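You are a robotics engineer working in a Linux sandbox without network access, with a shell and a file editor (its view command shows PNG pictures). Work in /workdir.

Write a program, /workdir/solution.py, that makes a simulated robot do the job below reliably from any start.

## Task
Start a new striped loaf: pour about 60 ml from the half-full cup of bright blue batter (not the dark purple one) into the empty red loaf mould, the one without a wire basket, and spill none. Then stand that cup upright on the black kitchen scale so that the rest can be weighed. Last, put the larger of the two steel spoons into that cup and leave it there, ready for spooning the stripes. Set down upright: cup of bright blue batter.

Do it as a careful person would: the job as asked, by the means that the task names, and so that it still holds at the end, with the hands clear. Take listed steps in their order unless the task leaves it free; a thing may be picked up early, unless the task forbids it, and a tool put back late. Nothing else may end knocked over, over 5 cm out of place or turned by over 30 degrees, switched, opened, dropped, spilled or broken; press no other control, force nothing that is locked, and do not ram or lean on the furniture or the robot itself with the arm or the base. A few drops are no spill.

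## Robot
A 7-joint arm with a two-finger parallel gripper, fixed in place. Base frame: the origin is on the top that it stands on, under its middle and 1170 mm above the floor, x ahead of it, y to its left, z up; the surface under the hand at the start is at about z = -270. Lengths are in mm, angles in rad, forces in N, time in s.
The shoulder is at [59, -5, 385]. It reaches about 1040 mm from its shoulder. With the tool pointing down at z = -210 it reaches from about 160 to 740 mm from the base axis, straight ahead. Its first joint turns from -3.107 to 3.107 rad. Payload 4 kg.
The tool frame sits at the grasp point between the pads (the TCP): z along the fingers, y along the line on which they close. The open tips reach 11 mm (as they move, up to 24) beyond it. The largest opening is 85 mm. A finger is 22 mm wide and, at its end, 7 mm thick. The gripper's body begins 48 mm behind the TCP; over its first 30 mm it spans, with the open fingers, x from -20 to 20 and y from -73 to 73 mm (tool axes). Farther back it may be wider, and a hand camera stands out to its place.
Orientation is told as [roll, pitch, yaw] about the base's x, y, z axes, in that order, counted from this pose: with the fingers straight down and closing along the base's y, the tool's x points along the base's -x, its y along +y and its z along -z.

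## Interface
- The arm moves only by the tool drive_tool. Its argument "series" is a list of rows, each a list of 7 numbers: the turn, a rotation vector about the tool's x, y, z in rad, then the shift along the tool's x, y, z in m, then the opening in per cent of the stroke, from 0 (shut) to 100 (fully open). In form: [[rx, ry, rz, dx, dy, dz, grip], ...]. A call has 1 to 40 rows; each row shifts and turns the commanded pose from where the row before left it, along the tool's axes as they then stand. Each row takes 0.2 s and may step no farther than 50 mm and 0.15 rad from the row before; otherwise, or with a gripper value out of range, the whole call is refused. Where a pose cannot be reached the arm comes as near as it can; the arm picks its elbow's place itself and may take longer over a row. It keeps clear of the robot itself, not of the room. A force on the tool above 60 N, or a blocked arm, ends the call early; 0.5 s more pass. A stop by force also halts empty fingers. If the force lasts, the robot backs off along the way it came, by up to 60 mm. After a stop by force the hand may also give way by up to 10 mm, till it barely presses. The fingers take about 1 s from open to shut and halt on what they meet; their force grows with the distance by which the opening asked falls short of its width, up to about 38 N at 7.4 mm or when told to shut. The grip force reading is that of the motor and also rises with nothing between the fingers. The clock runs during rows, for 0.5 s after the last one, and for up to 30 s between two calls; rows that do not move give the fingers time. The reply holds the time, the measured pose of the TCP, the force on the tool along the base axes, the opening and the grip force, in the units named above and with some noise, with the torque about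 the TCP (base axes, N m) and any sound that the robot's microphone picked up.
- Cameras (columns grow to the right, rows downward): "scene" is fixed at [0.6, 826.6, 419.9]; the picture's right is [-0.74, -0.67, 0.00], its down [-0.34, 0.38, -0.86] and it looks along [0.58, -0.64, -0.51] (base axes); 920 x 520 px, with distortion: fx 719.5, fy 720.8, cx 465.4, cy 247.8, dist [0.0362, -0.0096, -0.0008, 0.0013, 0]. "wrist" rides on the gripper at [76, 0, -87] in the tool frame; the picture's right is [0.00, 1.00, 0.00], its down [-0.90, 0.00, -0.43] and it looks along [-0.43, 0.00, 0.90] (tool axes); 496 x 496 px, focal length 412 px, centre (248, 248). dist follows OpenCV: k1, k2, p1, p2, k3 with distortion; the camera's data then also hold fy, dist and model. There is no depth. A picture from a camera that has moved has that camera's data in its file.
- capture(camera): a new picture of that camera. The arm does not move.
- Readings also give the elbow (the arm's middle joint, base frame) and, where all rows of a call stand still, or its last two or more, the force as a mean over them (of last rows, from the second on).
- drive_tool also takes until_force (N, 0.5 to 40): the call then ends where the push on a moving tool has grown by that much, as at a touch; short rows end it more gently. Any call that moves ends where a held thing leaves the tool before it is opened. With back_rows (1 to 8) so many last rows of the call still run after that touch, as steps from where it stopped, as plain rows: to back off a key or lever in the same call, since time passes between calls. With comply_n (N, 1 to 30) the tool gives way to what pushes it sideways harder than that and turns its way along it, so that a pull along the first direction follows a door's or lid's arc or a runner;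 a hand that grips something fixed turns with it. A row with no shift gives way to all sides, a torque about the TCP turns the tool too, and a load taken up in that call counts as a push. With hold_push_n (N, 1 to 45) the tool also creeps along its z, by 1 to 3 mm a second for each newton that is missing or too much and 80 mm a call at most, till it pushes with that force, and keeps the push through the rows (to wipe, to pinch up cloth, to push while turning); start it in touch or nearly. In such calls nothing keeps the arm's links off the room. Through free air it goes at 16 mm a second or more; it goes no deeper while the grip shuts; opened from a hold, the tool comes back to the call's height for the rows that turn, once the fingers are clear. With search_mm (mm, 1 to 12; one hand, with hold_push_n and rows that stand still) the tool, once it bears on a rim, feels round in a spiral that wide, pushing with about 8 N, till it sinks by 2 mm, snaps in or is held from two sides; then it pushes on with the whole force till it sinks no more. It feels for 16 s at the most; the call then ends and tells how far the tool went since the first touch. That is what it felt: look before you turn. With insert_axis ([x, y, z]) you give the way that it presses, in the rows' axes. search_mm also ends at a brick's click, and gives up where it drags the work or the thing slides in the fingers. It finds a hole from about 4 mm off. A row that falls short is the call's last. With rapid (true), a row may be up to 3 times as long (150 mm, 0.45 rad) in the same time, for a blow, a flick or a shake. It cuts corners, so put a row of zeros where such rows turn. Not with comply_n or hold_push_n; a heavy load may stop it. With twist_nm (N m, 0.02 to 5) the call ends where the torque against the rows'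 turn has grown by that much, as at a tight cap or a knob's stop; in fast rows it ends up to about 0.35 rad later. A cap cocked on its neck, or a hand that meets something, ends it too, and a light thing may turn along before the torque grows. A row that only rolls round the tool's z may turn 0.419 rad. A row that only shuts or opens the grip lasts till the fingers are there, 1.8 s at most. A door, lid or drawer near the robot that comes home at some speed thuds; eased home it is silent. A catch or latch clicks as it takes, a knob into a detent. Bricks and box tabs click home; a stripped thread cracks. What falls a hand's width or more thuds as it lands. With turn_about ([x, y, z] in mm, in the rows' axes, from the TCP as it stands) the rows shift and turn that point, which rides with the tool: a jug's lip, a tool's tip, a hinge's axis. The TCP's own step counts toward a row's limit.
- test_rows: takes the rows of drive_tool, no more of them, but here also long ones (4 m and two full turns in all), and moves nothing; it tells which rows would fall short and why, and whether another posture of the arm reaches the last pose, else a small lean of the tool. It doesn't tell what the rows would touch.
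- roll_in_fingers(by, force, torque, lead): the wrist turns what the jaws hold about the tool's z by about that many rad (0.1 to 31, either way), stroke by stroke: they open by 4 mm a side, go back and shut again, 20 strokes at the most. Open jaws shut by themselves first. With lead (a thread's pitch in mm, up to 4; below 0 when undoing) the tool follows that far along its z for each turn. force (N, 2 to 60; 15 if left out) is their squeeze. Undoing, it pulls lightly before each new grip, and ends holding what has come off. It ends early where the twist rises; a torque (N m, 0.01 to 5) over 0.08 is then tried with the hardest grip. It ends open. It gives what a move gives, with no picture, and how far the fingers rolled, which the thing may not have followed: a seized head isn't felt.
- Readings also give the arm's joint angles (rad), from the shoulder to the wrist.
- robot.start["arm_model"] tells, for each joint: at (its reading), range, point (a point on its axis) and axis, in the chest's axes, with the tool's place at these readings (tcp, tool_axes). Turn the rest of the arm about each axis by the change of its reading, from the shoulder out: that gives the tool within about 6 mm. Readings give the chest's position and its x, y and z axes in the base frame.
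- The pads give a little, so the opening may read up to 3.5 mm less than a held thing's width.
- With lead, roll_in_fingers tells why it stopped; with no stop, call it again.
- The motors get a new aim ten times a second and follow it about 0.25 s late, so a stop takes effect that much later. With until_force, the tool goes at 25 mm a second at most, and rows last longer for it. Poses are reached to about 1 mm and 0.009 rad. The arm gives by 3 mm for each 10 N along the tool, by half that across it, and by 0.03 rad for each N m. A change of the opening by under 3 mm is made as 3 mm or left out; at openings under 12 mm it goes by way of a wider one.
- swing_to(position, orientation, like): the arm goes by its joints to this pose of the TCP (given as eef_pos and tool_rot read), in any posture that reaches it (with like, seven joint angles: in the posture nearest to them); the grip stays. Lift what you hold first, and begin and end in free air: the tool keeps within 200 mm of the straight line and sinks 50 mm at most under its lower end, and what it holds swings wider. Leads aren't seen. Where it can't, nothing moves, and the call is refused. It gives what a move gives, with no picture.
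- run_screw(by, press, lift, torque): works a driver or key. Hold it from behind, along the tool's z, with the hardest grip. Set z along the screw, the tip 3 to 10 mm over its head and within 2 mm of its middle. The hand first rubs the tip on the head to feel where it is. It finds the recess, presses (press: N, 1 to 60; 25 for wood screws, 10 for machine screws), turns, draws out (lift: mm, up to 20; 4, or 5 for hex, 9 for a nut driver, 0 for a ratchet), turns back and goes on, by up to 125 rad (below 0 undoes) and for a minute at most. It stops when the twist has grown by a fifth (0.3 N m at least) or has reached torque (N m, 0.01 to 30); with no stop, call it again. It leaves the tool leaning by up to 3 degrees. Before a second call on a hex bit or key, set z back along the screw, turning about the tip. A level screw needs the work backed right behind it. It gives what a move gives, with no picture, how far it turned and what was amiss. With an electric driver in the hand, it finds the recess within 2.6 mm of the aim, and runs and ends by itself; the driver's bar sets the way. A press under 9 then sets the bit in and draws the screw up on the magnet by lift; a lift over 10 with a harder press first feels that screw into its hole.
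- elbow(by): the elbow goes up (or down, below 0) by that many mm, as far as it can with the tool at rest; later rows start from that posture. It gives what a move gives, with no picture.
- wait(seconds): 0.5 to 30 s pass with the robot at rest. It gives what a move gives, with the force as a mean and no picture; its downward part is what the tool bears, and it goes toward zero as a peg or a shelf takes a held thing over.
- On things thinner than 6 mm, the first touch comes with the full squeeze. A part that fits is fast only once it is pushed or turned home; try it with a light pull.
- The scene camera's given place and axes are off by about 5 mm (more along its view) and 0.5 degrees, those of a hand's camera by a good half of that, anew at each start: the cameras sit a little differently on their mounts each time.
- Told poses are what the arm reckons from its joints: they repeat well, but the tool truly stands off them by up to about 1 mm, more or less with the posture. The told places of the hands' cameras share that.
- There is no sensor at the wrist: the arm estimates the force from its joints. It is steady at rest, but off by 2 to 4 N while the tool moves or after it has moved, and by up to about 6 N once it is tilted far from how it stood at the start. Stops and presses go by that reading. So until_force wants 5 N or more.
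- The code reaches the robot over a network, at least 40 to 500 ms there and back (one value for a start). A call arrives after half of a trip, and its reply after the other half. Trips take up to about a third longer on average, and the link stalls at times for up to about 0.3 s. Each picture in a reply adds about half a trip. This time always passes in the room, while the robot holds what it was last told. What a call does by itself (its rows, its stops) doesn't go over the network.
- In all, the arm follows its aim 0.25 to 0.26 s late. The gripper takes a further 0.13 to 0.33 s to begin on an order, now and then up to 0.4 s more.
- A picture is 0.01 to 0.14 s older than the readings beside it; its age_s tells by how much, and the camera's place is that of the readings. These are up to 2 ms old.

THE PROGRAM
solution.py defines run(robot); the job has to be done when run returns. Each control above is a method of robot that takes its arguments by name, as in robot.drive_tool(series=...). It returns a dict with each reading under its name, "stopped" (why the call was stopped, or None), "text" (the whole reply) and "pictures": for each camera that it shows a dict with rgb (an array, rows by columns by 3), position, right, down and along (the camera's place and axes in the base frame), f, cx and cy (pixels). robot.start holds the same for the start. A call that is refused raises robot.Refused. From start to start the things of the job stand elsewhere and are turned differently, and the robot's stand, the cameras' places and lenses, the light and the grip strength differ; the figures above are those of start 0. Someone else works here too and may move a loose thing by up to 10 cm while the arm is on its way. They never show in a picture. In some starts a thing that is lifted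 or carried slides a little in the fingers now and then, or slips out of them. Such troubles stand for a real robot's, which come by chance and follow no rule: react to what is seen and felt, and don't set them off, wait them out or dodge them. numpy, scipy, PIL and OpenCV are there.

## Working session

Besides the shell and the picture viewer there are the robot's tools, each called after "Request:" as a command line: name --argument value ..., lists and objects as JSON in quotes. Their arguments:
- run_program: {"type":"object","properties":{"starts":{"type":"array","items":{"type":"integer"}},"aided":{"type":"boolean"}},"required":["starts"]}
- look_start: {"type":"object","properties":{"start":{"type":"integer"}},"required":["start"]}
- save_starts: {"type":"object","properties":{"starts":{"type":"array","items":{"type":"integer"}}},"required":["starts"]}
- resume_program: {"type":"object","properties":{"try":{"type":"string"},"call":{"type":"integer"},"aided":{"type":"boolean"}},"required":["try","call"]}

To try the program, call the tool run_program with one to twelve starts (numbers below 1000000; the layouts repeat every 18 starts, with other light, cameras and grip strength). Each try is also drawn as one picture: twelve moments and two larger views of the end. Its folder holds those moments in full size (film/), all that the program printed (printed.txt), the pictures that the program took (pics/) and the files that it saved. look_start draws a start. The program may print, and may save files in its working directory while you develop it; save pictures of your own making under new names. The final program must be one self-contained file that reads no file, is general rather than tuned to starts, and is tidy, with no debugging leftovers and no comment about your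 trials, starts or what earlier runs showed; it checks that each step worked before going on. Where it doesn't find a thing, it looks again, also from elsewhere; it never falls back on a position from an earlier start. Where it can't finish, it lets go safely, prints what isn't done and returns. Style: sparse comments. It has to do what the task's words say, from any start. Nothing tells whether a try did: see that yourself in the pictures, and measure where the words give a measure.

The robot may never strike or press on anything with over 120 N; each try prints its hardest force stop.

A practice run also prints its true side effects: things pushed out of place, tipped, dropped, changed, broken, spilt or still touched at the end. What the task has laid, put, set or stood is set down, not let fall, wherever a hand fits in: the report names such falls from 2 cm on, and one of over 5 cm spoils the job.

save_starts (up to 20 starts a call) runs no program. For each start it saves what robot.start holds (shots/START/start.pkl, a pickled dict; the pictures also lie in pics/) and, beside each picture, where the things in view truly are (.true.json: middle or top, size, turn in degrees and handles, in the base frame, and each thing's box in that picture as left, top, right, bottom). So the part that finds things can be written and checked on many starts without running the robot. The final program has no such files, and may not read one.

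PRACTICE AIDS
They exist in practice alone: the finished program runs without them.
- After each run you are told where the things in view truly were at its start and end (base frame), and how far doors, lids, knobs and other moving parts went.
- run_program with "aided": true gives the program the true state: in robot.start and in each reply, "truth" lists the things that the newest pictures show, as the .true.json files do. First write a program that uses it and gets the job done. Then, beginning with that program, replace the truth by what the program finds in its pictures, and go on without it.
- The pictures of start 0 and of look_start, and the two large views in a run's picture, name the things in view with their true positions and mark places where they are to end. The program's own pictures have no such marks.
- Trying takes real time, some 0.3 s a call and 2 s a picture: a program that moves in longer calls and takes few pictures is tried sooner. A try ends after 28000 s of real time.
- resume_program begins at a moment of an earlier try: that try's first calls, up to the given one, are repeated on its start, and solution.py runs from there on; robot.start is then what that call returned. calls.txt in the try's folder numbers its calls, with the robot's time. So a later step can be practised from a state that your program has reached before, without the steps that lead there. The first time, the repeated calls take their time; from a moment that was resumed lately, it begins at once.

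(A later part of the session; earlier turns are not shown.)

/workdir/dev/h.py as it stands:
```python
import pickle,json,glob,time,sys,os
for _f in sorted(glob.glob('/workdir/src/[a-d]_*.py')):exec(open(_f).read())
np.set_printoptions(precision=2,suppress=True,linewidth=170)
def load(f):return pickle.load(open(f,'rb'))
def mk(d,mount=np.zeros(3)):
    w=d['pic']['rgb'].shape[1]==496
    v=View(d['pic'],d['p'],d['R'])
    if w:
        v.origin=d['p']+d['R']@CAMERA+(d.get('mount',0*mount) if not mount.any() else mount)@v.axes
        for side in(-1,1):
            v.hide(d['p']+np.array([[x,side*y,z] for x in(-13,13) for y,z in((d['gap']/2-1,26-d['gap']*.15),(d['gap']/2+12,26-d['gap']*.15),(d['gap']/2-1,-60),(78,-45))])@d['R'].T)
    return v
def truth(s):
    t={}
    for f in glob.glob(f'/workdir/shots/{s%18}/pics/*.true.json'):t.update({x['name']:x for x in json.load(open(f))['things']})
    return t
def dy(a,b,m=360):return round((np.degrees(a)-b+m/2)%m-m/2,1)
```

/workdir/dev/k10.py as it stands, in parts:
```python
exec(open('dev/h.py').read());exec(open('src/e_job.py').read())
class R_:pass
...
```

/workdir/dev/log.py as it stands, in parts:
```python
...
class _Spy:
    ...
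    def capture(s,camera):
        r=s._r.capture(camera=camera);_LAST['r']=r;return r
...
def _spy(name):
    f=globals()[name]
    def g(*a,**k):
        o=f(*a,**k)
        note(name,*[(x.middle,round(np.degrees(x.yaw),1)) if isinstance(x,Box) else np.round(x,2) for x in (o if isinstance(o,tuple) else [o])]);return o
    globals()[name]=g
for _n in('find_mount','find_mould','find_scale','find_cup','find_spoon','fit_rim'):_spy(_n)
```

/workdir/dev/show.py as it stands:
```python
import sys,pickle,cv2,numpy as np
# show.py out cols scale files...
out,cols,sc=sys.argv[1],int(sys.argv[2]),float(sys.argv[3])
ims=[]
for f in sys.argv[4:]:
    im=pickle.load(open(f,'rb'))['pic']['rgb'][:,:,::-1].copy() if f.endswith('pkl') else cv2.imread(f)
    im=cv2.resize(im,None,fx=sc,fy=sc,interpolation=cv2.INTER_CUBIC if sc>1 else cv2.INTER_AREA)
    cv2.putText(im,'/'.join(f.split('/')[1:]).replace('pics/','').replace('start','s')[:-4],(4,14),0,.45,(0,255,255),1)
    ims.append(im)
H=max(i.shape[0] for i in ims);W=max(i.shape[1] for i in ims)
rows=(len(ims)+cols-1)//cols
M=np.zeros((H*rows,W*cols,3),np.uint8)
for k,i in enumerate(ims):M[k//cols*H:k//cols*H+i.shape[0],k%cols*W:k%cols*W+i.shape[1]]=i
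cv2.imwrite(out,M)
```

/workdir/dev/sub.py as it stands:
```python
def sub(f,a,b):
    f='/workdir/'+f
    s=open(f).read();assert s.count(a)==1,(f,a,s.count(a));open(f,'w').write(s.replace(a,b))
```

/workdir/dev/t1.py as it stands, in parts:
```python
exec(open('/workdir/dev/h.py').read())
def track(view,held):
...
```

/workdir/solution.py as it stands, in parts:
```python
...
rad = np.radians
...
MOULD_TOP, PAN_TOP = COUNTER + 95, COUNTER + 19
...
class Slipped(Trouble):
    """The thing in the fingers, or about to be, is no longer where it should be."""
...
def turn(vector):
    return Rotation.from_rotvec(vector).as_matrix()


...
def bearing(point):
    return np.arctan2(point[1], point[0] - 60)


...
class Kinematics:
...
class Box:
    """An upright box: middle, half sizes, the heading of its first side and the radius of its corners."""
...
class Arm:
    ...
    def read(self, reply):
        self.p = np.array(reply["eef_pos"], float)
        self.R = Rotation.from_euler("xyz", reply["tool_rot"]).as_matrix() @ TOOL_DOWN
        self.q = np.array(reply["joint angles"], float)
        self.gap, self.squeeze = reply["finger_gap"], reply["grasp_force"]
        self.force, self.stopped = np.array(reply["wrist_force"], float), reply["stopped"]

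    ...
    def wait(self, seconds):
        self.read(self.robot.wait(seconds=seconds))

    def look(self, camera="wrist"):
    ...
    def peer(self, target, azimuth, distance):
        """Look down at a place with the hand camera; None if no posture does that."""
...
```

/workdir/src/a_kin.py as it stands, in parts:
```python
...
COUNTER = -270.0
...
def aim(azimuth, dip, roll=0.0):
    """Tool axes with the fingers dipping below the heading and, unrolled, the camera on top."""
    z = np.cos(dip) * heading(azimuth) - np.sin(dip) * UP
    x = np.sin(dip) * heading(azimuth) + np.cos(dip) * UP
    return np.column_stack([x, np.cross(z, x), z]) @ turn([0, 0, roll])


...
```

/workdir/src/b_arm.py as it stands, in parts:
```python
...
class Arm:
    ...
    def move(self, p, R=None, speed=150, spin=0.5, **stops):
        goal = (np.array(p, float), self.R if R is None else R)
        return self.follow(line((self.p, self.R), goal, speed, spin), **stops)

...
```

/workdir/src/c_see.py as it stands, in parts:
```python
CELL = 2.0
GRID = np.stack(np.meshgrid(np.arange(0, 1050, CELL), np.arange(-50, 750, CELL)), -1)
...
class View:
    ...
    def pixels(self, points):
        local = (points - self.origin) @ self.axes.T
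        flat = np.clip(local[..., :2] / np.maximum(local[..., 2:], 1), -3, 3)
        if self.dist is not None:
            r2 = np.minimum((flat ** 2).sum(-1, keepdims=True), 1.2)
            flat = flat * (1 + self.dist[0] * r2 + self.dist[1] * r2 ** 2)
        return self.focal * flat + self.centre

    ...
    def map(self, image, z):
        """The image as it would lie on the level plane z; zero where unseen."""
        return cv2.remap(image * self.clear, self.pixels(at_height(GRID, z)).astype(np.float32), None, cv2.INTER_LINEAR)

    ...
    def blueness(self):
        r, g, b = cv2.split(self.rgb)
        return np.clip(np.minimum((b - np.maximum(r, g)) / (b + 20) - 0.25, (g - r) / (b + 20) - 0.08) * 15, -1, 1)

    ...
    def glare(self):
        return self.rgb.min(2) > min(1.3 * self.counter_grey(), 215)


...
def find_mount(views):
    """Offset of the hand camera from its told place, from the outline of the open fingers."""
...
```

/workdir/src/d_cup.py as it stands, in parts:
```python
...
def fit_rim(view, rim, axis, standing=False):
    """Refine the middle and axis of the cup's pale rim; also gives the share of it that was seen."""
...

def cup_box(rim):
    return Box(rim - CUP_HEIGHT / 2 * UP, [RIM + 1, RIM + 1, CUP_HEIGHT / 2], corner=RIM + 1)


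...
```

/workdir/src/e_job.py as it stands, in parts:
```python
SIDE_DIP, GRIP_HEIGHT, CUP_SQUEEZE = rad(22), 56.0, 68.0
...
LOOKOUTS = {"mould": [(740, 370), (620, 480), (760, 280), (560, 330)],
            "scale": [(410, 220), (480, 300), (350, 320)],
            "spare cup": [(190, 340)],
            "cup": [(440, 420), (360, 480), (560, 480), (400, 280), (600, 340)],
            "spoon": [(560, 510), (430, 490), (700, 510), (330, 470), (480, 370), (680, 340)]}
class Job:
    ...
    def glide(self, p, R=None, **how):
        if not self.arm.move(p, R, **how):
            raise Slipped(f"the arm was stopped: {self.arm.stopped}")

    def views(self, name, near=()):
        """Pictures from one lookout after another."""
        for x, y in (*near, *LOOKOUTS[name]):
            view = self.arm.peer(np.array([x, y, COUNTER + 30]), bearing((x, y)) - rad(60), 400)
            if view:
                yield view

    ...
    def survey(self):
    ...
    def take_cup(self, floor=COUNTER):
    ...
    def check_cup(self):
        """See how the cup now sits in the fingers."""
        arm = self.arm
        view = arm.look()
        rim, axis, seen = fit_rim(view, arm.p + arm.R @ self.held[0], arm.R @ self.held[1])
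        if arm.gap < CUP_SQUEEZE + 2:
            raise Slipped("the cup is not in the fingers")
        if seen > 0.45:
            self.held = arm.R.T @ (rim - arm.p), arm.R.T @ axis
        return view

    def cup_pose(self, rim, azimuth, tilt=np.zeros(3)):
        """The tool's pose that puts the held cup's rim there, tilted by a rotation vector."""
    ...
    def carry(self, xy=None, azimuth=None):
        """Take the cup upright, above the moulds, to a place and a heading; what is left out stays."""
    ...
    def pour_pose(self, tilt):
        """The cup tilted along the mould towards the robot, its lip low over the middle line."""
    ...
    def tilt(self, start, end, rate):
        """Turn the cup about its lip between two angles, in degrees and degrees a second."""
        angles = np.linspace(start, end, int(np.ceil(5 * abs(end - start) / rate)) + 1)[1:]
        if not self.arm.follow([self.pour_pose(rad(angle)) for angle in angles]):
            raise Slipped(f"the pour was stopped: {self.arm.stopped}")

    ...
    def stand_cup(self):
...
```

View /tmp/m.png

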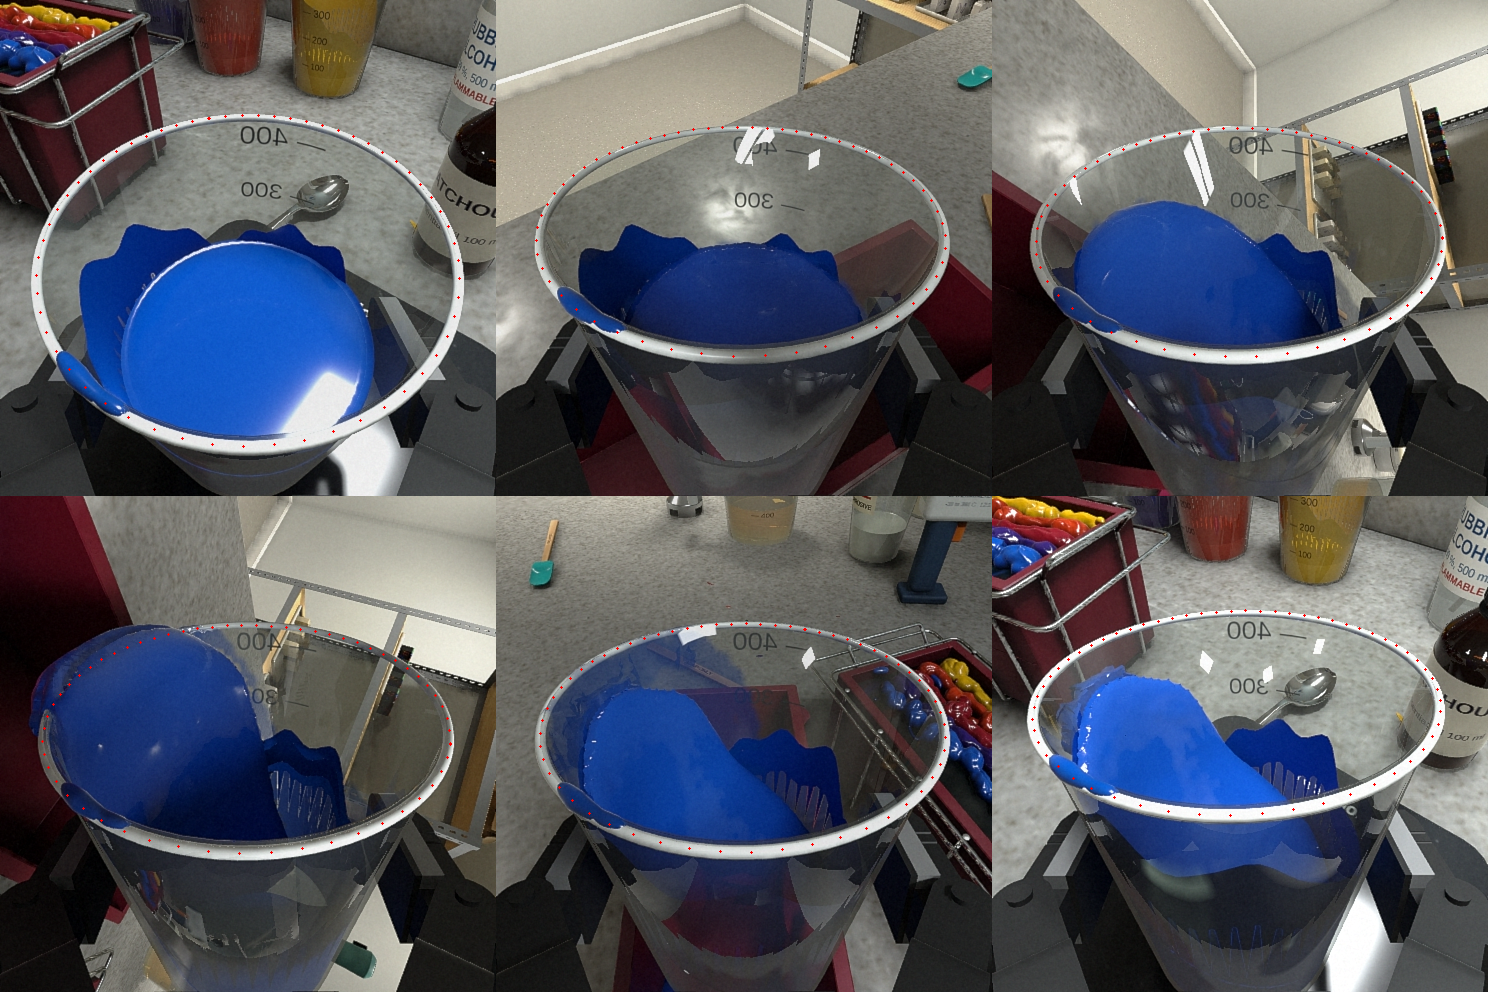

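```bash
cd /workdir && python3 - <<'E'
exec(open('dev/sub.py').read())
sub('src/d_cup.py','''def cup_box(rim):''','''def track_rim(view, rim, axis):
    """The rim of the held cup, which may have slid or pitched between the pads; all in the tool's frame."""
    best = rim, axis, 0.0
    for shift in ([0, 0, 0], [7, 0, 0], [0, 0, 8], [-7, 0, 0], [0, 0, -8]):
        for pitch in rad([0, -8, 8, -16, 16]):
            T = view.R @ turn([0, pitch, 0])
            found = fit_rim(view, view.p + T @ (rim + shift), T @ axis)
            if found[2] > best[2]:
                best = view.R.T @ (found[0] - view.p), view.R.T @ found[1], found[2]
        if best[2] > 0.55:
            break
    return best


def cup_box(rim):''')
sub('src/e_job.py','''        rim, axis, seen = fit_rim(view, arm.p + arm.R @ self.held[0], arm.R @ self.held[1])
        if arm.gap < CUP_SQUEEZE + 2:
            raise Slipped("the cup is not in the fingers")
        if seen > 0.45:
            self.held = arm.R.T @ (rim - arm.p), arm.R.T @ axis
        return view
''','''        if arm.gap < CUP_SQUEEZE + 2:
            raise Slipped("the cup is not in the fingers")
        *held, seen = track_rim(view, *self.held)
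        if seen > 0.5:
            self.held = held
        return view
''')
sub('dev/log.py',"""for _n in('find_mount','find_mould','find_scale','find_cup','find_spoon','fit_rim'):_spy(_n)""",
"""for _n in('find_mount','find_mould','find_scale','find_cup','find_spoon','track_rim'):_spy(_n)
_CALLS=[0]
def _getattr(s,k):
    a=getattr(s._r,k)
    if k in('drive_tool','swing_to','elbow','wait','test_rows'):
        def f(*x,**y):_CALLS[0]+=1;return a(*x,**y)
        return f
    return a
_Spy.__getattr__=_getattr
def _cap(s,camera):
    _CALLS[0]+=1;r=s._r.capture(camera=camera);_LAST['r']=r;return r
_Spy.capture=_cap
def checkpoint(j,name):
    j.arm.wait(.5)
    st={k:v for k,v in j.__dict__.items() if k!='arm'}
    st={k:(('box',v.__dict__) if isinstance(v,Box) else ('boxes',[b.__dict__ for b in v]) if isinstance(v,list) and v and isinstance(v[0],Box) else ('raw',v)) for k,v in st.items()}
    _pk.dump(dict(job=st,kin=j.arm.kin.__dict__,mount=j.arm.mount,opening=j.arm.opening),open(f'cp_{name}.state','wb'))
    print('checkpoint',name,'call',_CALLS[0],j.arm.reply['clock'])
def restore(robot):
    import base64
    s=_pk.loads(base64.b64decode(STATE))
    def box(d):b=Box.__new__(Box);b.__dict__.update(d);return b
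    Kinematics.__init__=lambda self,start:self.__dict__.update(s['kin'])
    j=Job(robot);j.arm.mount=s['mount'];j.arm.opening=s['opening']
    for k,(t,v) in s['job'].items():setattr(j,k,box(v) if t=='box' else [box(b) for b in v] if t=='boxes' else v)
    return j
def weigh(j):
    j.arm.peer(j.scale.middle+[0,40,0],rad(-75),330)
""")
E
cat > build.sh <<'E'
#!/bin/sh
cd /workdir && cat src/[a-f]_*.py dev/log.py dev/$1.py > solution.py
if [ -n "$2" ]; then echo "STATE='$(base64 -w0 $2)'" >> solution.py; fi
python3 -c "import ast;ast.parse(open('solution.py').read())"
E
cat > dev/e10.py <<'E'
def run(robot):
    j=Job(robot);j.survey();j.take_cup();print('V0',j.filled)
    j.carry();j.stand_cup();weigh(j)
    j.filled=None;LOOKOUTS['cup'].insert(0,(400,230));j.take_cup(PAN_TOP);print('V0',j.filled)
    arm=j.arm
    p, R = j.pour_pose(0)
    j.carry()
    j.carry(p + R @ j.held[0], bearing(p) - rad(30))
    j.carry(azimuth=np.arctan2(R[1, 2], R[0, 2]))
    j.check_cup()
    j.tilt(0, 60, 12)
    j.check_cup()
    checkpoint(j,'pour')
    def both():arm.look('scene');arm.look()
    j.tilt(60,80,6);both()
    j.tilt(80,90,5);both()
    for t in(1,1,2,3,4,6):arm.wait(t);both()
    j.tilt(90,72,20);both()
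    for t in(1,2,4):arm.wait(t);both()
    j.tilt(72,45,20);both()
    j.tilt(45,0,15);both()
    arm.wait(4);both()
    j.carry(azimuth=bearing(p) - rad(35))
    j.check_cup()
    j.stand_cup();weigh(j)
    next(j.views('mould'))
    print(j.arm.reply['clock'])
E
./build.sh e10
```

```text
(no output)
```

Request:
run_program --starts '[0]' --aided true

```text
start 0: the program ran to its end; ended at 236 s after 138 calls; force stops 0; side effects: none; picture: runs/017_start0/film.png
truly, at the start (base frame, mm): cup of blue batter middle [441.0, 386.0, -220.0], turned -55.0 degrees; empty loaf mould middle [711.0, 326.0, -222.0], turned 172.0 degrees; kitchen scale pan top [420.0, 182.0, -251.0], turned 180.0 degrees; spoon middle [688.0, 529.0, -261.0], turned -154.0 degrees; rainbow soap loaf middle [750.0, 134.0, -218.0]; wire basket middle [752.0, 135.0, -213.0], turned -169.0 degrees; loaf mould middle [750.0, 135.0, -217.0], turned -169.0 degrees; cup of green batter middle [880.0, 10.0, -220.0], turned 180.0 degrees; cup of purple batter middle [780.0, -115.0, -220.0], turned -165.0 degrees; cup of orange batter middle [675.0, -100.0, -220.0], turned 170.0 degrees; alcohol spray trigger middle [454.0, -150.0, -90.0], turned to -0.0 degrees (shut 0.0, open 20.0); cup of yellow batter middle [570.0, -125.0, -220.0], turned -175.0 degrees
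truly, at the end (base frame, mm): cup of blue batter middle [419.0, 184.0, -201.0], turned -90.0 degrees; empty loaf mould middle [711.0, 326.0, -222.0], turned 172.0 degrees; kitchen scale pan top [420.0, 182.0, -251.0], turned 180.0 degrees; spoon middle [688.0, 529.0, -261.0], turned -154.0 degrees; wire basket middle [752.0, 135.0, -213.0], turned -169.0 degrees; rainbow soap loaf middle [750.0, 134.0, -218.0]; loaf mould middle [750.0, 135.0, -217.0], turned -169.0 degrees; kitchen scale tare button middle [365.0, 286.0, -251.0], slid to -0.0 (shut 0.0, open 2.0); kitchen scale middle [420.0, 200.0, -260.0], turned 180.0 degrees
truly, parts that move: alcohol spray trigger turns from 0 (shut) to 20 (open) degrees: -0 at the start, -0 to -0 on the way, -0 at the end; kitchen scale tare button slides from 0 (shut) to 2 (open) mm: -0 at the start, -0 to -0 on the way, -0 at the end; microwave door turns from 0 (shut) to 100 (open) degrees: 0 at the start, 0 to 0 on the way, 0 at the end; microwave turntable turns from 0 (shut) to 90 (open) degrees: 0 at the start, 0 to 0 on the way, 0 at the end
V0 214.3600150646994
V0 213.4301890980968
checkpoint pour call 74 137.8
235.9
```

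```bash
cd /workdir; grep -v "^[0-9]" runs/017_start0/moves.txt | grep -v "_[ws]$" | cut -c1-120; ls runs/017_start0/*.pkl | xargs -n1 basename | tr '\n' ' '; cat > dev/crop.py <<'E'
import sys,pickle,cv2,numpy as np
exec(open('/workdir/dev/h.py').read())
# crop.py out cols half scale x,y,z files
out,cols,half,sc=sys.argv[1],int(sys.argv[2]),int(sys.argv[3]),float(sys.argv[4]);P=np.array(eval(sys.argv[5]),float)
ims=[]
for f in sys.argv[6:]:
    d=load(f);c=mk(d).pixels(P)
    im=cv2.getRectSubPix(d['pic']['rgb'][:,:,::-1].copy(),(2*half,2*half),tuple(map(float,c)))
    im=cv2.resize(im,None,fx=sc,fy=sc,interpolation=cv2.INTER_CUBIC)
    cv2.putText(im,f.split('/')[-1][:2]+' '+f.split('/')[1][:3],(4,14),0,.45,(0,255,255),1);ims.append(im)
while len(ims)%cols:ims.append(0*ims[0])
cv2.imwrite(out,np.vstack([np.hstack(ims[i:i+cols]) for i in range(0,len(ims),cols)]))
E
python3 dev/crop.py /tmp/m.png 5 60 3 "(680,330,-160)" runs/017_start0/*_s.pkl
```

```text
# find_mount [-1.47 -1.74  2.16]
# find_mould (array([ 710. ,  326. , -222.5]), np.float64(-9.0)) 0.64
# find_scale (array([ 422. ,  200. , -260.5]), np.float64(91.5)) 0.65
# find_cup [ 174.34  278.7  -170.  ] 0.29
# find_cup [ 440.5   384.58 -170.  ] 0.62
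# track_rim [39.68  0.33 -7.45] [ 0.91  0.   -0.43] 0.82
# track_rim [40.   -0.01 -7.4 ] [ 0.9  -0.01 -0.43] 0.82
# find_cup [ 416.26  185.31 -151.  ] 0.66
# track_rim [39.56 -0.1  -7.51] [ 0.9  -0.01 -0.44] 0.8
# track_rim [43.16 -0.53 -7.28] [ 0.93  0.01 -0.38] 0.76
# track_rim [46.21  0.2  -5.71] [ 0.94  0.01 -0.34] 0.56
# track_rim [48.41 -0.57 -4.68] [ 0.96 -0.01 -0.29] 0.81
# track_rim [48.76 -0.59 -4.74] [ 0.96 -0.02 -0.29] 0.81
00_survey_w.pkl 01_survey_w.pkl 02_survey_w.pkl 03_survey.locate_w.pkl 04_survey.locate_w.pkl 05_survey_w.pkl 06_take_cup.locate_cup_w.pkl 07_take_cup_w.pkl 08_take_cup_w.pkl 09_take_cup_w.pkl 10_take_cup.check_cup_w.pkl 11_stand_cup.check_cup_w.pkl 12_stand_cup.let_go_of_cup_w.pkl 13_weigh_w.pkl 14_take_cup.locate_cup_w.pkl 15_take_cup_w.pkl 16_take_cup_w.pkl 17_take_cup_w.pkl 18_take_cup.check_cup_w.pkl 19_check_cup_w.pkl 20_check_cup_w.pkl 21_both_s.pkl 22_both_w.pkl 23_both_s.pkl 24_both_w.pkl 25_both_s.pkl 26_both_w.pkl 27_both_s.pkl 28_both_w.pkl 29_both_s.pkl 30_both_w.pkl 31_both_s.pkl 32_both_w.pkl 33_both_s.pkl 34_both_w.pkl 35_both_s.pkl 36_both_w.pkl 37_both_s.pkl 38_both_w.pkl 39_both_s.pkl 40_both_w.pkl 41_both_s.pkl 42_both_w.pkl 43_both_s.pkl 44_both_w.pkl 45_both_s.pkl 46_both_w.pkl 47_both_s.pkl 48_both_w.pkl 49_both_s.pkl 50_both_w.pkl 51_check_cup_w.pkl 52_stand_cup.check_cup_w.pkl 53_stand_cup.let_go_of_cup_w.pkl 54_weigh_w.pkl 55_run_w.pkl 
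```

View /tmp/m.png

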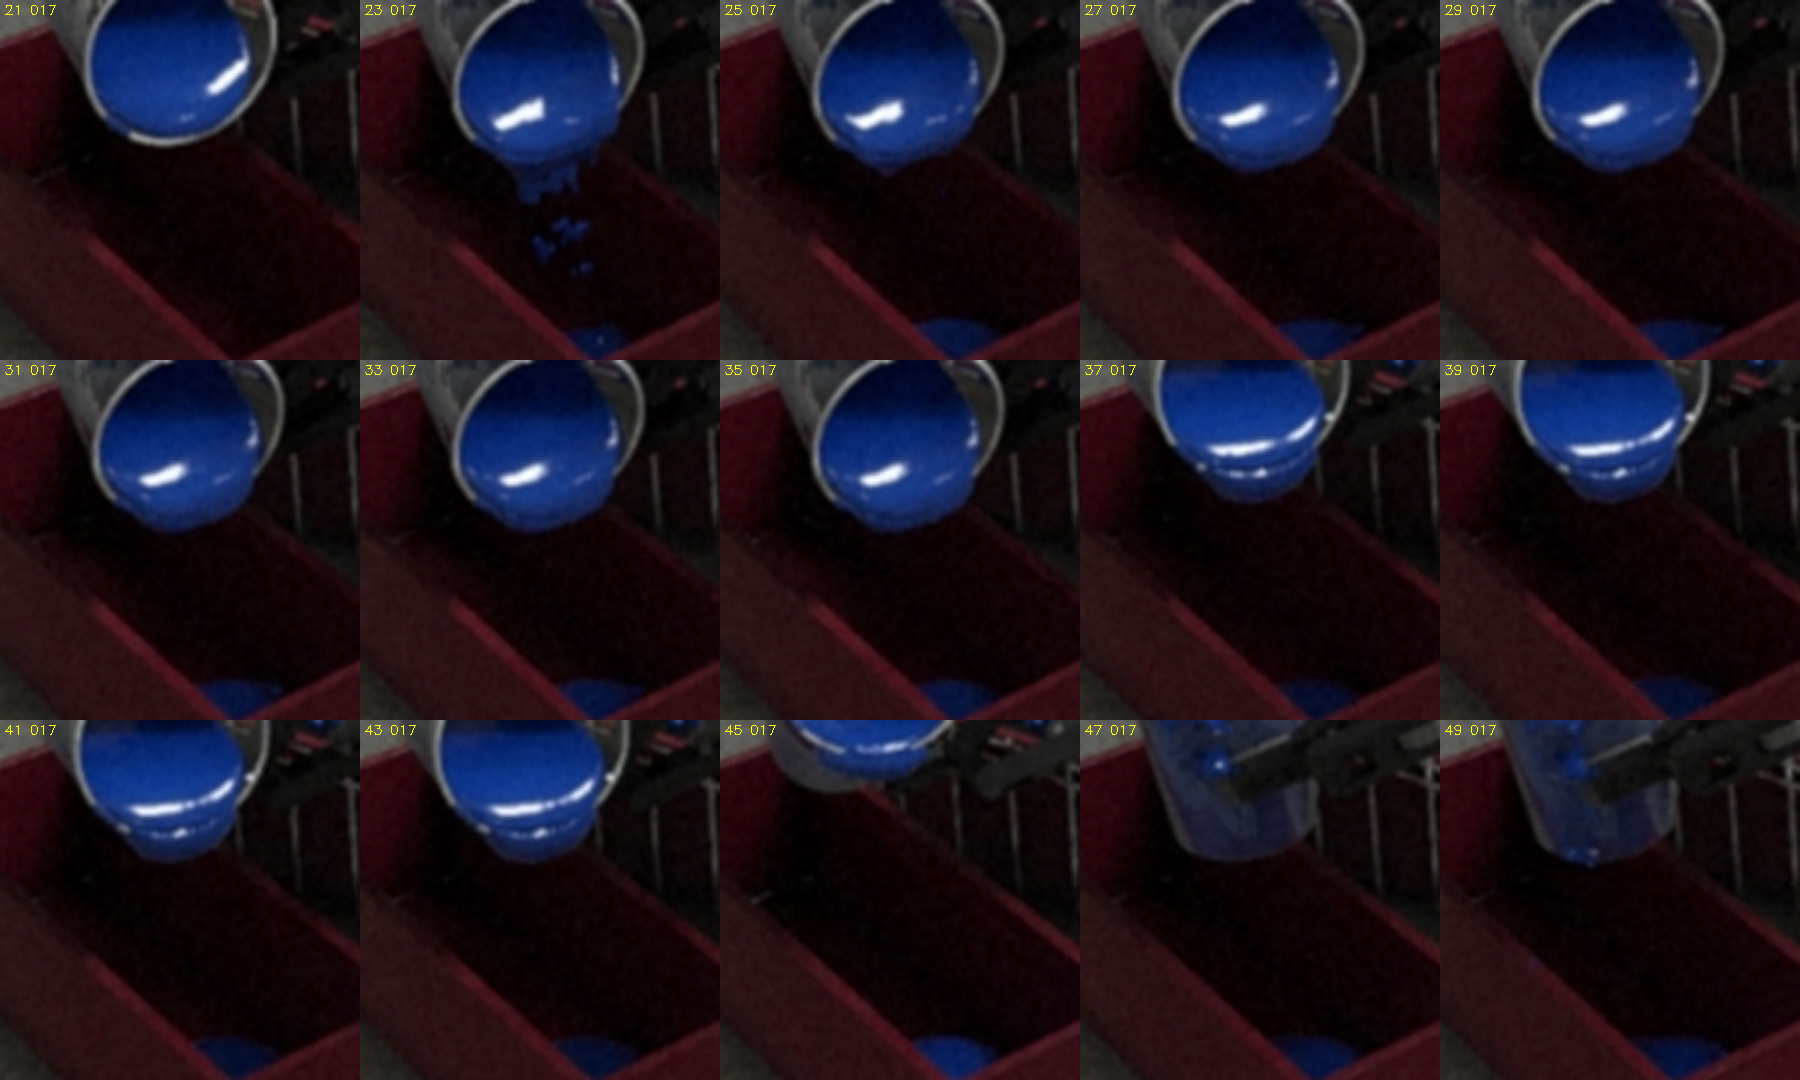

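```bash
cd /workdir && python3 dev/show.py /tmp/m.png 4 0.95 runs/017_start0/{13,20,24,36,50,53,54,55}_*.pkl; grep -A0 "^[0-9]" runs/017_start0/moves.txt | awk '{print $1,$2,$(NF-1),$NF}' | sed -n 36,80p | tr '\n' ';'
```

```text
67.6 carry.raise_elbow 74.9 34.2;71.4 stand_cup.carry 74.9 34.1;72.5 carry.raise_elbow 74.9 34.2;75.2 stand_cup 74.9 34.3;--  -- --;77.2 stand_cup 74.9 34.1;79.5 stand_cup 74.9 34.1;81.4 let_go_of_cup.jaws 85.1 0.1;--  -- --;84.8 stand_cup.let_go_of_cup 85.1 0.0;86.7 stand_cup.let_go_of_cup 85.1 0.0;89.9 weigh 85.1 0.0;--  -- --;92.4 take_cup.locate_cup 85.1 0.1;94.5 take_cup.locate_cup 85.1 0.1;--  -- --;98.0 take_cup 85.1 0.1;99.9 take_cup 85.1 0.0;--  -- --;102.0 take_cup 85.1 0.1;--  -- --;105.0 take_cup 85.1 0.0;--  -- --;106.3 take_cup 85.1 0.1;108.4 take_cup.jaws 74.9 31.3;109.7 take_cup 74.9 30.5;--  -- --;112.8 carry 74.9 31.0;113.8 carry.raise_elbow 74.9 30.5;119.3 carry 74.5 24.1;121.2 carry.raise_elbow 74.5 24.1;124.0 carry 74.5 24.1;125.2 carry.raise_elbow 74.5 24.0;128.0 carry 74.5 24.1;129.3 carry.raise_elbow 74.5 24.4;--  -- --;135.8 tilt 73.9 22.5;--  -- --;137.8 checkpoint.wait 73.9 22.5;141.9 tilt 73.9 22.3;--  -- --;145.4 tilt 73.9 22.6;--  -- --;147.9 wait 73.9 22.5;--  -- --;
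```

View /tmp/m.png

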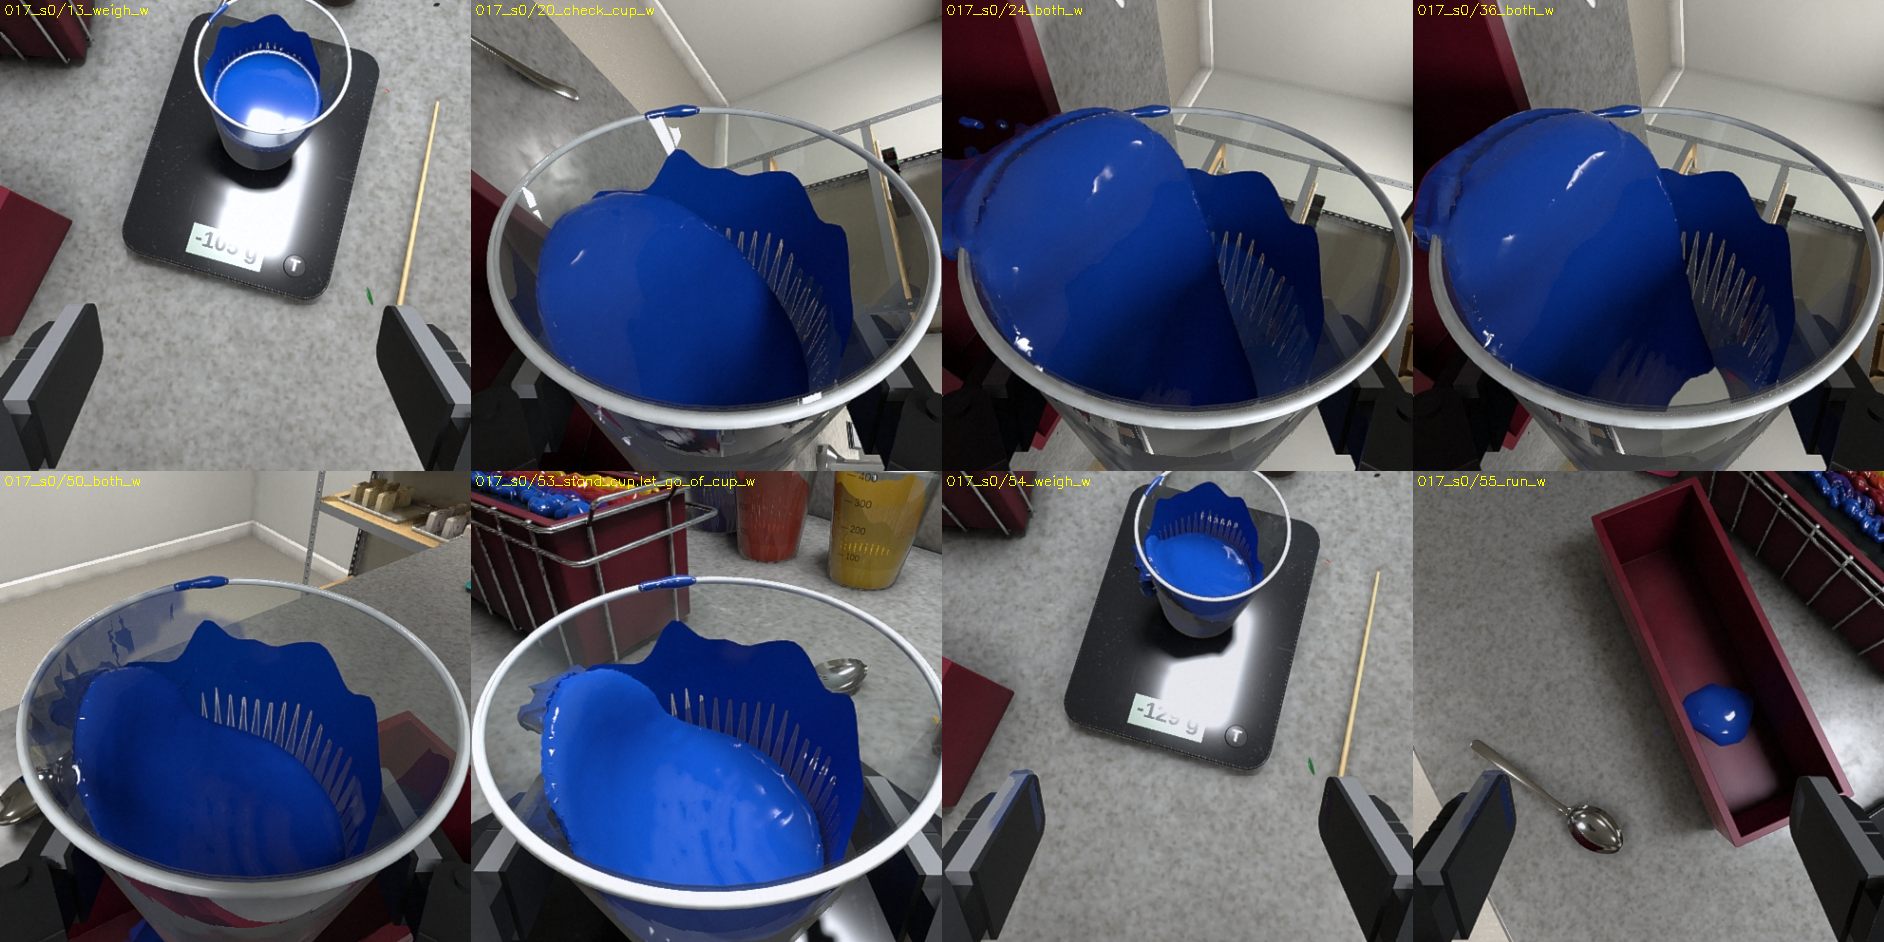

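```bash
cd /workdir && cat > dev/e11.py <<'E'
def run(robot):
    j=restore(robot);arm=j.arm
    real=j.mould
    j.mould=Box(real.middle+[-10,115,0],real.half,real.yaw)
    j.glide(*j.pour_pose(rad(60)),speed=60)
    j.check_cup()
    j.tilt(60,80,6);j.tilt(80,94,5);arm.wait(3);j.check_cup()
    print('tilt',np.degrees(np.arccos((arm.R@j.held[1])[2])))
    j.tilt(94,45,20);j.tilt(45,0,15);arm.wait(6)
    p, R = j.pour_pose(0)
    j.carry(azimuth=bearing(p) - rad(35))
    j.check_cup()
    j.mould=real
    j.stand_cup();weigh(j)
    B=np.array([655,448,-265.])
    arm.peer(B,rad(-10),300)
    R=aim(rad(0),rad(22))
    arm.move(B+[-190,0,160],R);arm.move(B+[-190,0,45],R);arm.look()
    arm.move(B+[-190,0,160],R)
E
./build.sh e11 runs/017_start0/cp_pour.state
```

```text
(no output)
```

Request:
resume_program --try "runs/017_start0" --call 74 --aided true

```text
start 0: the program ran to its end; ended at 223 s after 33 calls; force stops 0; side effects: spilled 66 ml or g; something was spilt; picture: runs/018_start0/film.png
truly, at the start (base frame, mm): cup of blue batter middle [441.0, 386.0, -220.0], turned -55.0 degrees; empty loaf mould middle [711.0, 326.0, -222.0], turned 172.0 degrees; kitchen scale pan top [420.0, 182.0, -251.0], turned 180.0 degrees; spoon middle [688.0, 529.0, -261.0], turned -154.0 degrees; rainbow soap loaf middle [750.0, 134.0, -218.0]; wire basket middle [752.0, 135.0, -213.0], turned -169.0 degrees; loaf mould middle [750.0, 135.0, -217.0], turned -169.0 degrees; cup of green batter middle [880.0, 10.0, -220.0], turned 180.0 degrees; cup of purple batter middle [780.0, -115.0, -220.0], turned -165.0 degrees; cup of orange batter middle [675.0, -100.0, -220.0], turned 170.0 degrees; alcohol spray trigger middle [454.0, -150.0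, -90.0], turned to -0.0 degrees (shut 0.0, open 20.0); cup of yellow batter middle [570.0, -125.0, -220.0], turned -175.0 degrees
truly, at the end (base frame, mm): cup of blue batter middle [420.0, 185.0, -201.0], turned -90.0 degrees; empty loaf mould middle [711.0, 326.0, -222.0], turned 172.0 degrees; spoon middle [688.0, 529.0, -261.0], turned -154.0 degrees; kitchen scale middle [420.0, 200.0, -260.0], turned 180.0 degrees; swirl stick middle [275.0, 220.0, -267.0], turned -89.0 degrees; empty mixing cup middle [175.0, 280.0, -220.0], turned 180.0 degrees; teaspoon middle [485.0, 79.0, -263.0], turned -100.0 degrees; wire basket middle [752.0, 135.0, -213.0], turned -169.0 degrees; rainbow soap loaf middle [750.0, 134.0, -218.0]; lid middle [390.0, 20.0, -161.0], turned 170.0 degrees; loaf mould middle [750.0, 135.0, -217.0], turned -169.0 degrees
truly, parts that move: alcohol spray trigger turns from 0 (shut) to 20 (open) degrees: -0 at the start, -0 to -0 on the way, -0 at the end; kitchen scale tare button slides from 0 (shut) to 2 (open) mm: -0 at the start, -0 to -0 on the way, -0 at the end; microwave door turns from 0 (shut) to 100 (open) degrees: 0 at the start, 0 to 0 on the way, 0 at the end; microwave turntable turns from 0 (shut) to 90 (open) degrees: 0 at the start, 0 to 0 on the way, 0 at the end
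tilt 93.93345027335108
```

```bash
cd /workdir; ls runs/018_start0/*.pkl; python3 dev/show.py /tmp/m.png 3 1.2 $(ls runs/018_start0/*.pkl | tail -3)
```

```text
runs/018_start0/00_check_cup_w.pkl
runs/018_start0/01_check_cup_w.pkl
runs/018_start0/02_check_cup_w.pkl
runs/018_start0/03_stand_cup.check_cup_w.pkl
runs/018_start0/04_stand_cup.let_go_of_cup_w.pkl
runs/018_start0/05_weigh_w.pkl
runs/018_start0/06_run_w.pkl
runs/018_start0/07_run_w.pkl
```

View /tmp/m.png

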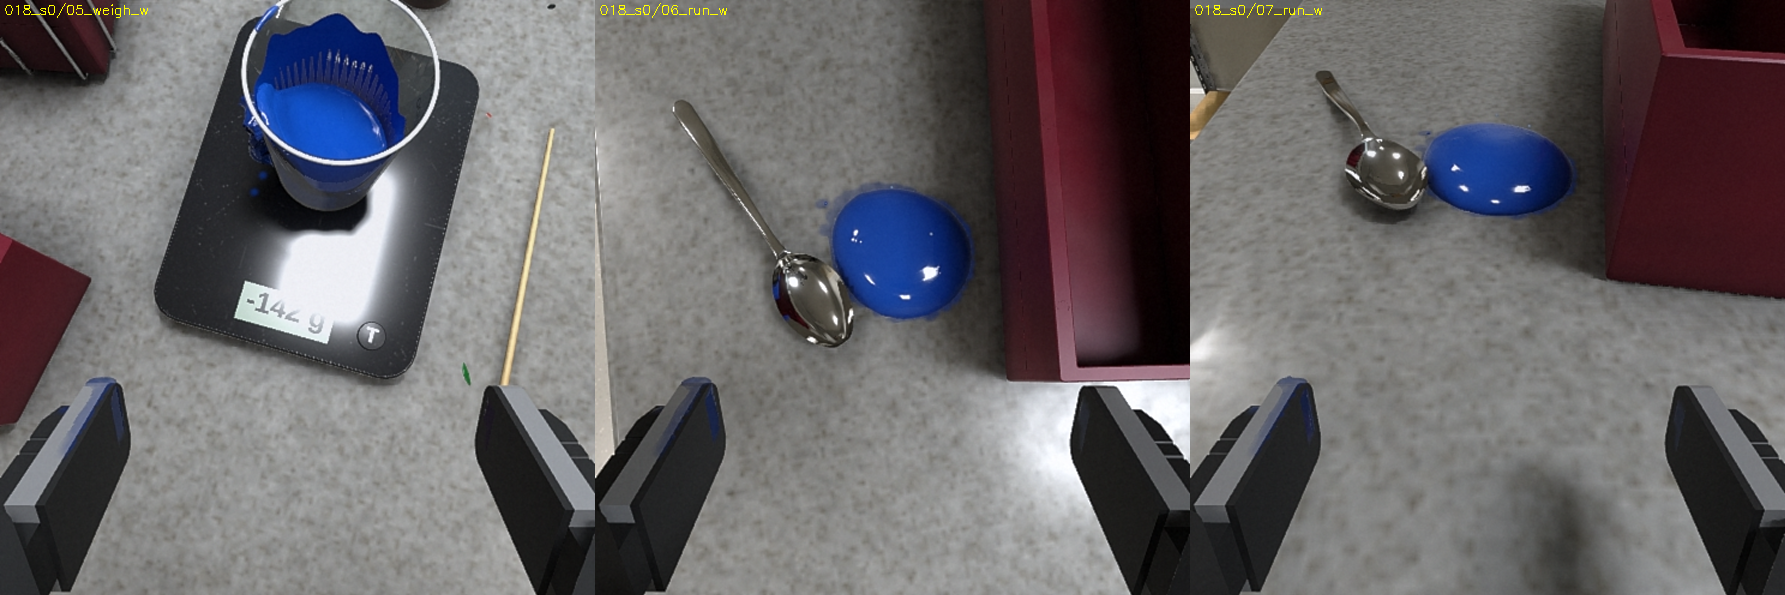

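```bash
cd /workdir
cat > dev/b1.py <<'E'
exec(open('/workdir/dev/h.py').read())
for f in sys.argv[1:]:
    d=load(f);v=mk(d)
    m=v.map(np.where(v.glare(),np.float32(-.1),v.blueness()),COUNTER+9)>0
    n,lab,st,c=cv2.connectedComponentsWithStats(m.astype(np.uint8))
    k=1+st[1:,4].argmax();pts=GRID[lab==k].astype(np.float32)
    h=cv2.convexHull(pts);A=cv2.contourArea(h)+cv2.arcLength(h,True)*CELL/2
    (cx,cy),(a,b),ang=cv2.minAreaRect(h)
    print(f[5:30],'area',round(A),'dia',round(2*np.sqrt(A/np.pi),1),'c',round(cx),round(cy),'ab',round(a),round(b),'cam',v.origin.round())
E
python3 dev/b1.py runs/016_start13/33*.pkl runs/017_start0/55*.pkl runs/018_start0/06*.pkl; python3 -c "
import numpy as np
for m,y in(((748,316),-7.5),((710,326),-9),((700,441),-9)):print(np.array(m)-50*np.array([np.cos(np.radians(y)),np.sin(np.radians(y))]))"
```

```text
016_start13/33_run_w.pkl area 4099 dia 72.2 c 702 323 ab 62 75 cam [646. 427. 149.]
017_start0/55_run_w.pkl area 3254 dia 64.4 c 662 329 ab 62 64 cam [651. 426. 142.]
018_start0/06_run_w.pkl area 5358 dia 82.6 c 650 444 ab 80 80 cam [578. 463.  21.]
[698.42775693 322.52630961]
[660.61558297 333.82172325]
[650.61558297 448.82172325]
```

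```bash
cd /workdir && python3 - <<'E'
exec(open('dev/h.py').read())
for s in range(18):
    t=truth(s);f=lambda n:(*[int(x) for x in t[n]['middle'][:2]],int(t[n].get('turn',t[n].get('turned',0)))) if n in t else None
    if s==0:print(t['spoon'])
    print(s,f('cup of blue batter'),f('empty loaf mould'),f('spoon'),f('kitchen scale'),load(f'shots/{s}/start.pkl')['pictures']['scene']['position'])
E
```

```text
{'name': 'spoon', 'centre': [688.0, 529.0, -261.0], 'size': [189.0, 39.0, 18.0], 'yaw': -154.0, 'tilt': 0, 'foot_top_z': [-270.0, -252.0], 'handles': [[712.0, 540.0, -262.0]], 'box': [160, 420, 291, 454]}Traceback (most recent call last):
  File "<stdin>", line 5, in <module>
  File "<stdin>", line 3, in <lambda>
KeyError: 'middle'
```

```bash
cd /workdir && cat > dev/table.py <<'E'
exec(open('dev/h.py').read())
for s in range(18):
    t=truth(s);f=lambda n:(*[int(x) for x in t[n]['centre'][:2]],int(t[n]['yaw'])) if n in t else None
    print(s,f('cup of blue batter'),f('empty loaf mould'),f('spoon'),f('kitchen scale'),np.round(load(f'shots/{s}/start.pkl')['pictures']['scene']['position']))
E
python3 dev/table.py
```

```text
0 (441, 386, -55) (711, 326, 172) (688, 529, -154) None [  1. 827. 420.]
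1 (450, 420, 180) (700, 420, 180) (460, 571, -88) None [1022.   35.  610.]
2 (500, 370, 180) (746, 334, 171) (655, 520, 16) None [268. 899. 550.]
3 (500, 370, 180) (719, 382, -13) (631, 547, 20) (420, 200, 180) [149. 768. 611.]
4 (481, 382, -28) (723, 317, 8) (589, 546, -13) None [213. 704. 677.]
5 (427, 384, -62) (750, 370, 180) (680, 528, -177) (420, 200, 180) [-15. 465. 606.]
6 (469, 373, 88) (750, 370, 180) (586, 508, 160) None [512. 878. 657.]
7 (371, 372, -91) (688, 372, -5) (454, 527, -118) None [1027.  819.  501.]
8 (456, 434, -147) (700, 420, 180) (447, 564, 169) None [-83. 508. 578.]
9 (500, 435, 85) (750, 420, 180) (400, 564, 99) (420, 250, 180) [ 72. 913. 472.]
10 (500, 370, 180) (733, 296, -1) (592, 503, 13) (420, 200, 180) [-32. 683. 483.]
11 (332, 374, -10) (630, 331, 171) (387, 516, -1) (370, 200, 180) [945. 732. 475.]
12 (387, 384, -157) (723, 378, -17) (541, 535, -2) (420, 200, 180) [1278.  324.  396.]
13 (452, 382, 77) (747, 318, -8) (497, 532, -138) (420, 200, 180) [1108.  391.  669.]
14 (396, 384, 46) (750, 370, 180) (513, 437, 86) None [400. 904. 545.]
15 (500, 370, 180) (717, 359, 178) (530, 564, -23) (420, 200, 180) [ 212. 1004.  435.]
16 (325, 376, -165) (684, 347, 14) (663, 512, -161) None [-84. 602. 559.]
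17 (450, 370, 180) (684, 357, -179) (589, 466, -11) (370, 200, 180) [ 17. 722. 511.]
```

```bash
cd /workdir && python3 - <<'E'
exec(open('dev/h.py').read())
for run in ['016_start13','017_start0','013_start8','013_start15','011_start12']:
    fs=sorted(glob.glob(f'runs/{run}/*_w.pkl'))[:6]
    ds=[load(f) for f in fs]
    for d in ds:d['mount']=np.zeros(3)
    vs=[mk(d) for d in ds]
    print(run,[str(find_mount(x)) for x in (vs[:1],vs[1:2],vs[1::-1],vs[:3],vs)])
E
python3 dev/show.py /tmp/m.png 4 0.7 runs/016_start13/0[01]*.pkl runs/017_start0/0[01]*.pkl
```

```text
016_start13 ['[ 0.11  1.31 -5.85]', '[ 0.21  1.56 -5.9 ]', '[ 0.21  1.51 -5.81]', '[-0.    1.61 -5.73]', '[ 0.03  1.6  -5.73]']
017_start0 ['[-1.37 -1.77  2.5 ]', '[-1.37 -1.93  2.56]', '[-1.37 -1.93  2.56]', '[-1.44 -1.42  2.06]', '[-1.46 -1.45  2.09]']
013_start8 ['[-1.22  0.75 -0.92]', '[-1.22  0.64 -0.94]', '[-1.21  0.68 -0.94]', '[-1.24  0.76 -0.96]', '[-1.24  0.73 -0.96]']
013_start15 ['[0.45 1.27 9.78]', '[-0.    1.72  9.55]', '[0.04 1.68 9.65]', '[0.43 1.29 9.73]', '[0.44 1.29 9.74]']
011_start12 ['[-0.4  -3.87 -1.84]', '[-0.38 -3.71 -2.19]', '[-0.38 -3.71 -2.18]', '[-0.37 -3.74 -2.21]', '[-0.37 -3.78 -2.21]']
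```

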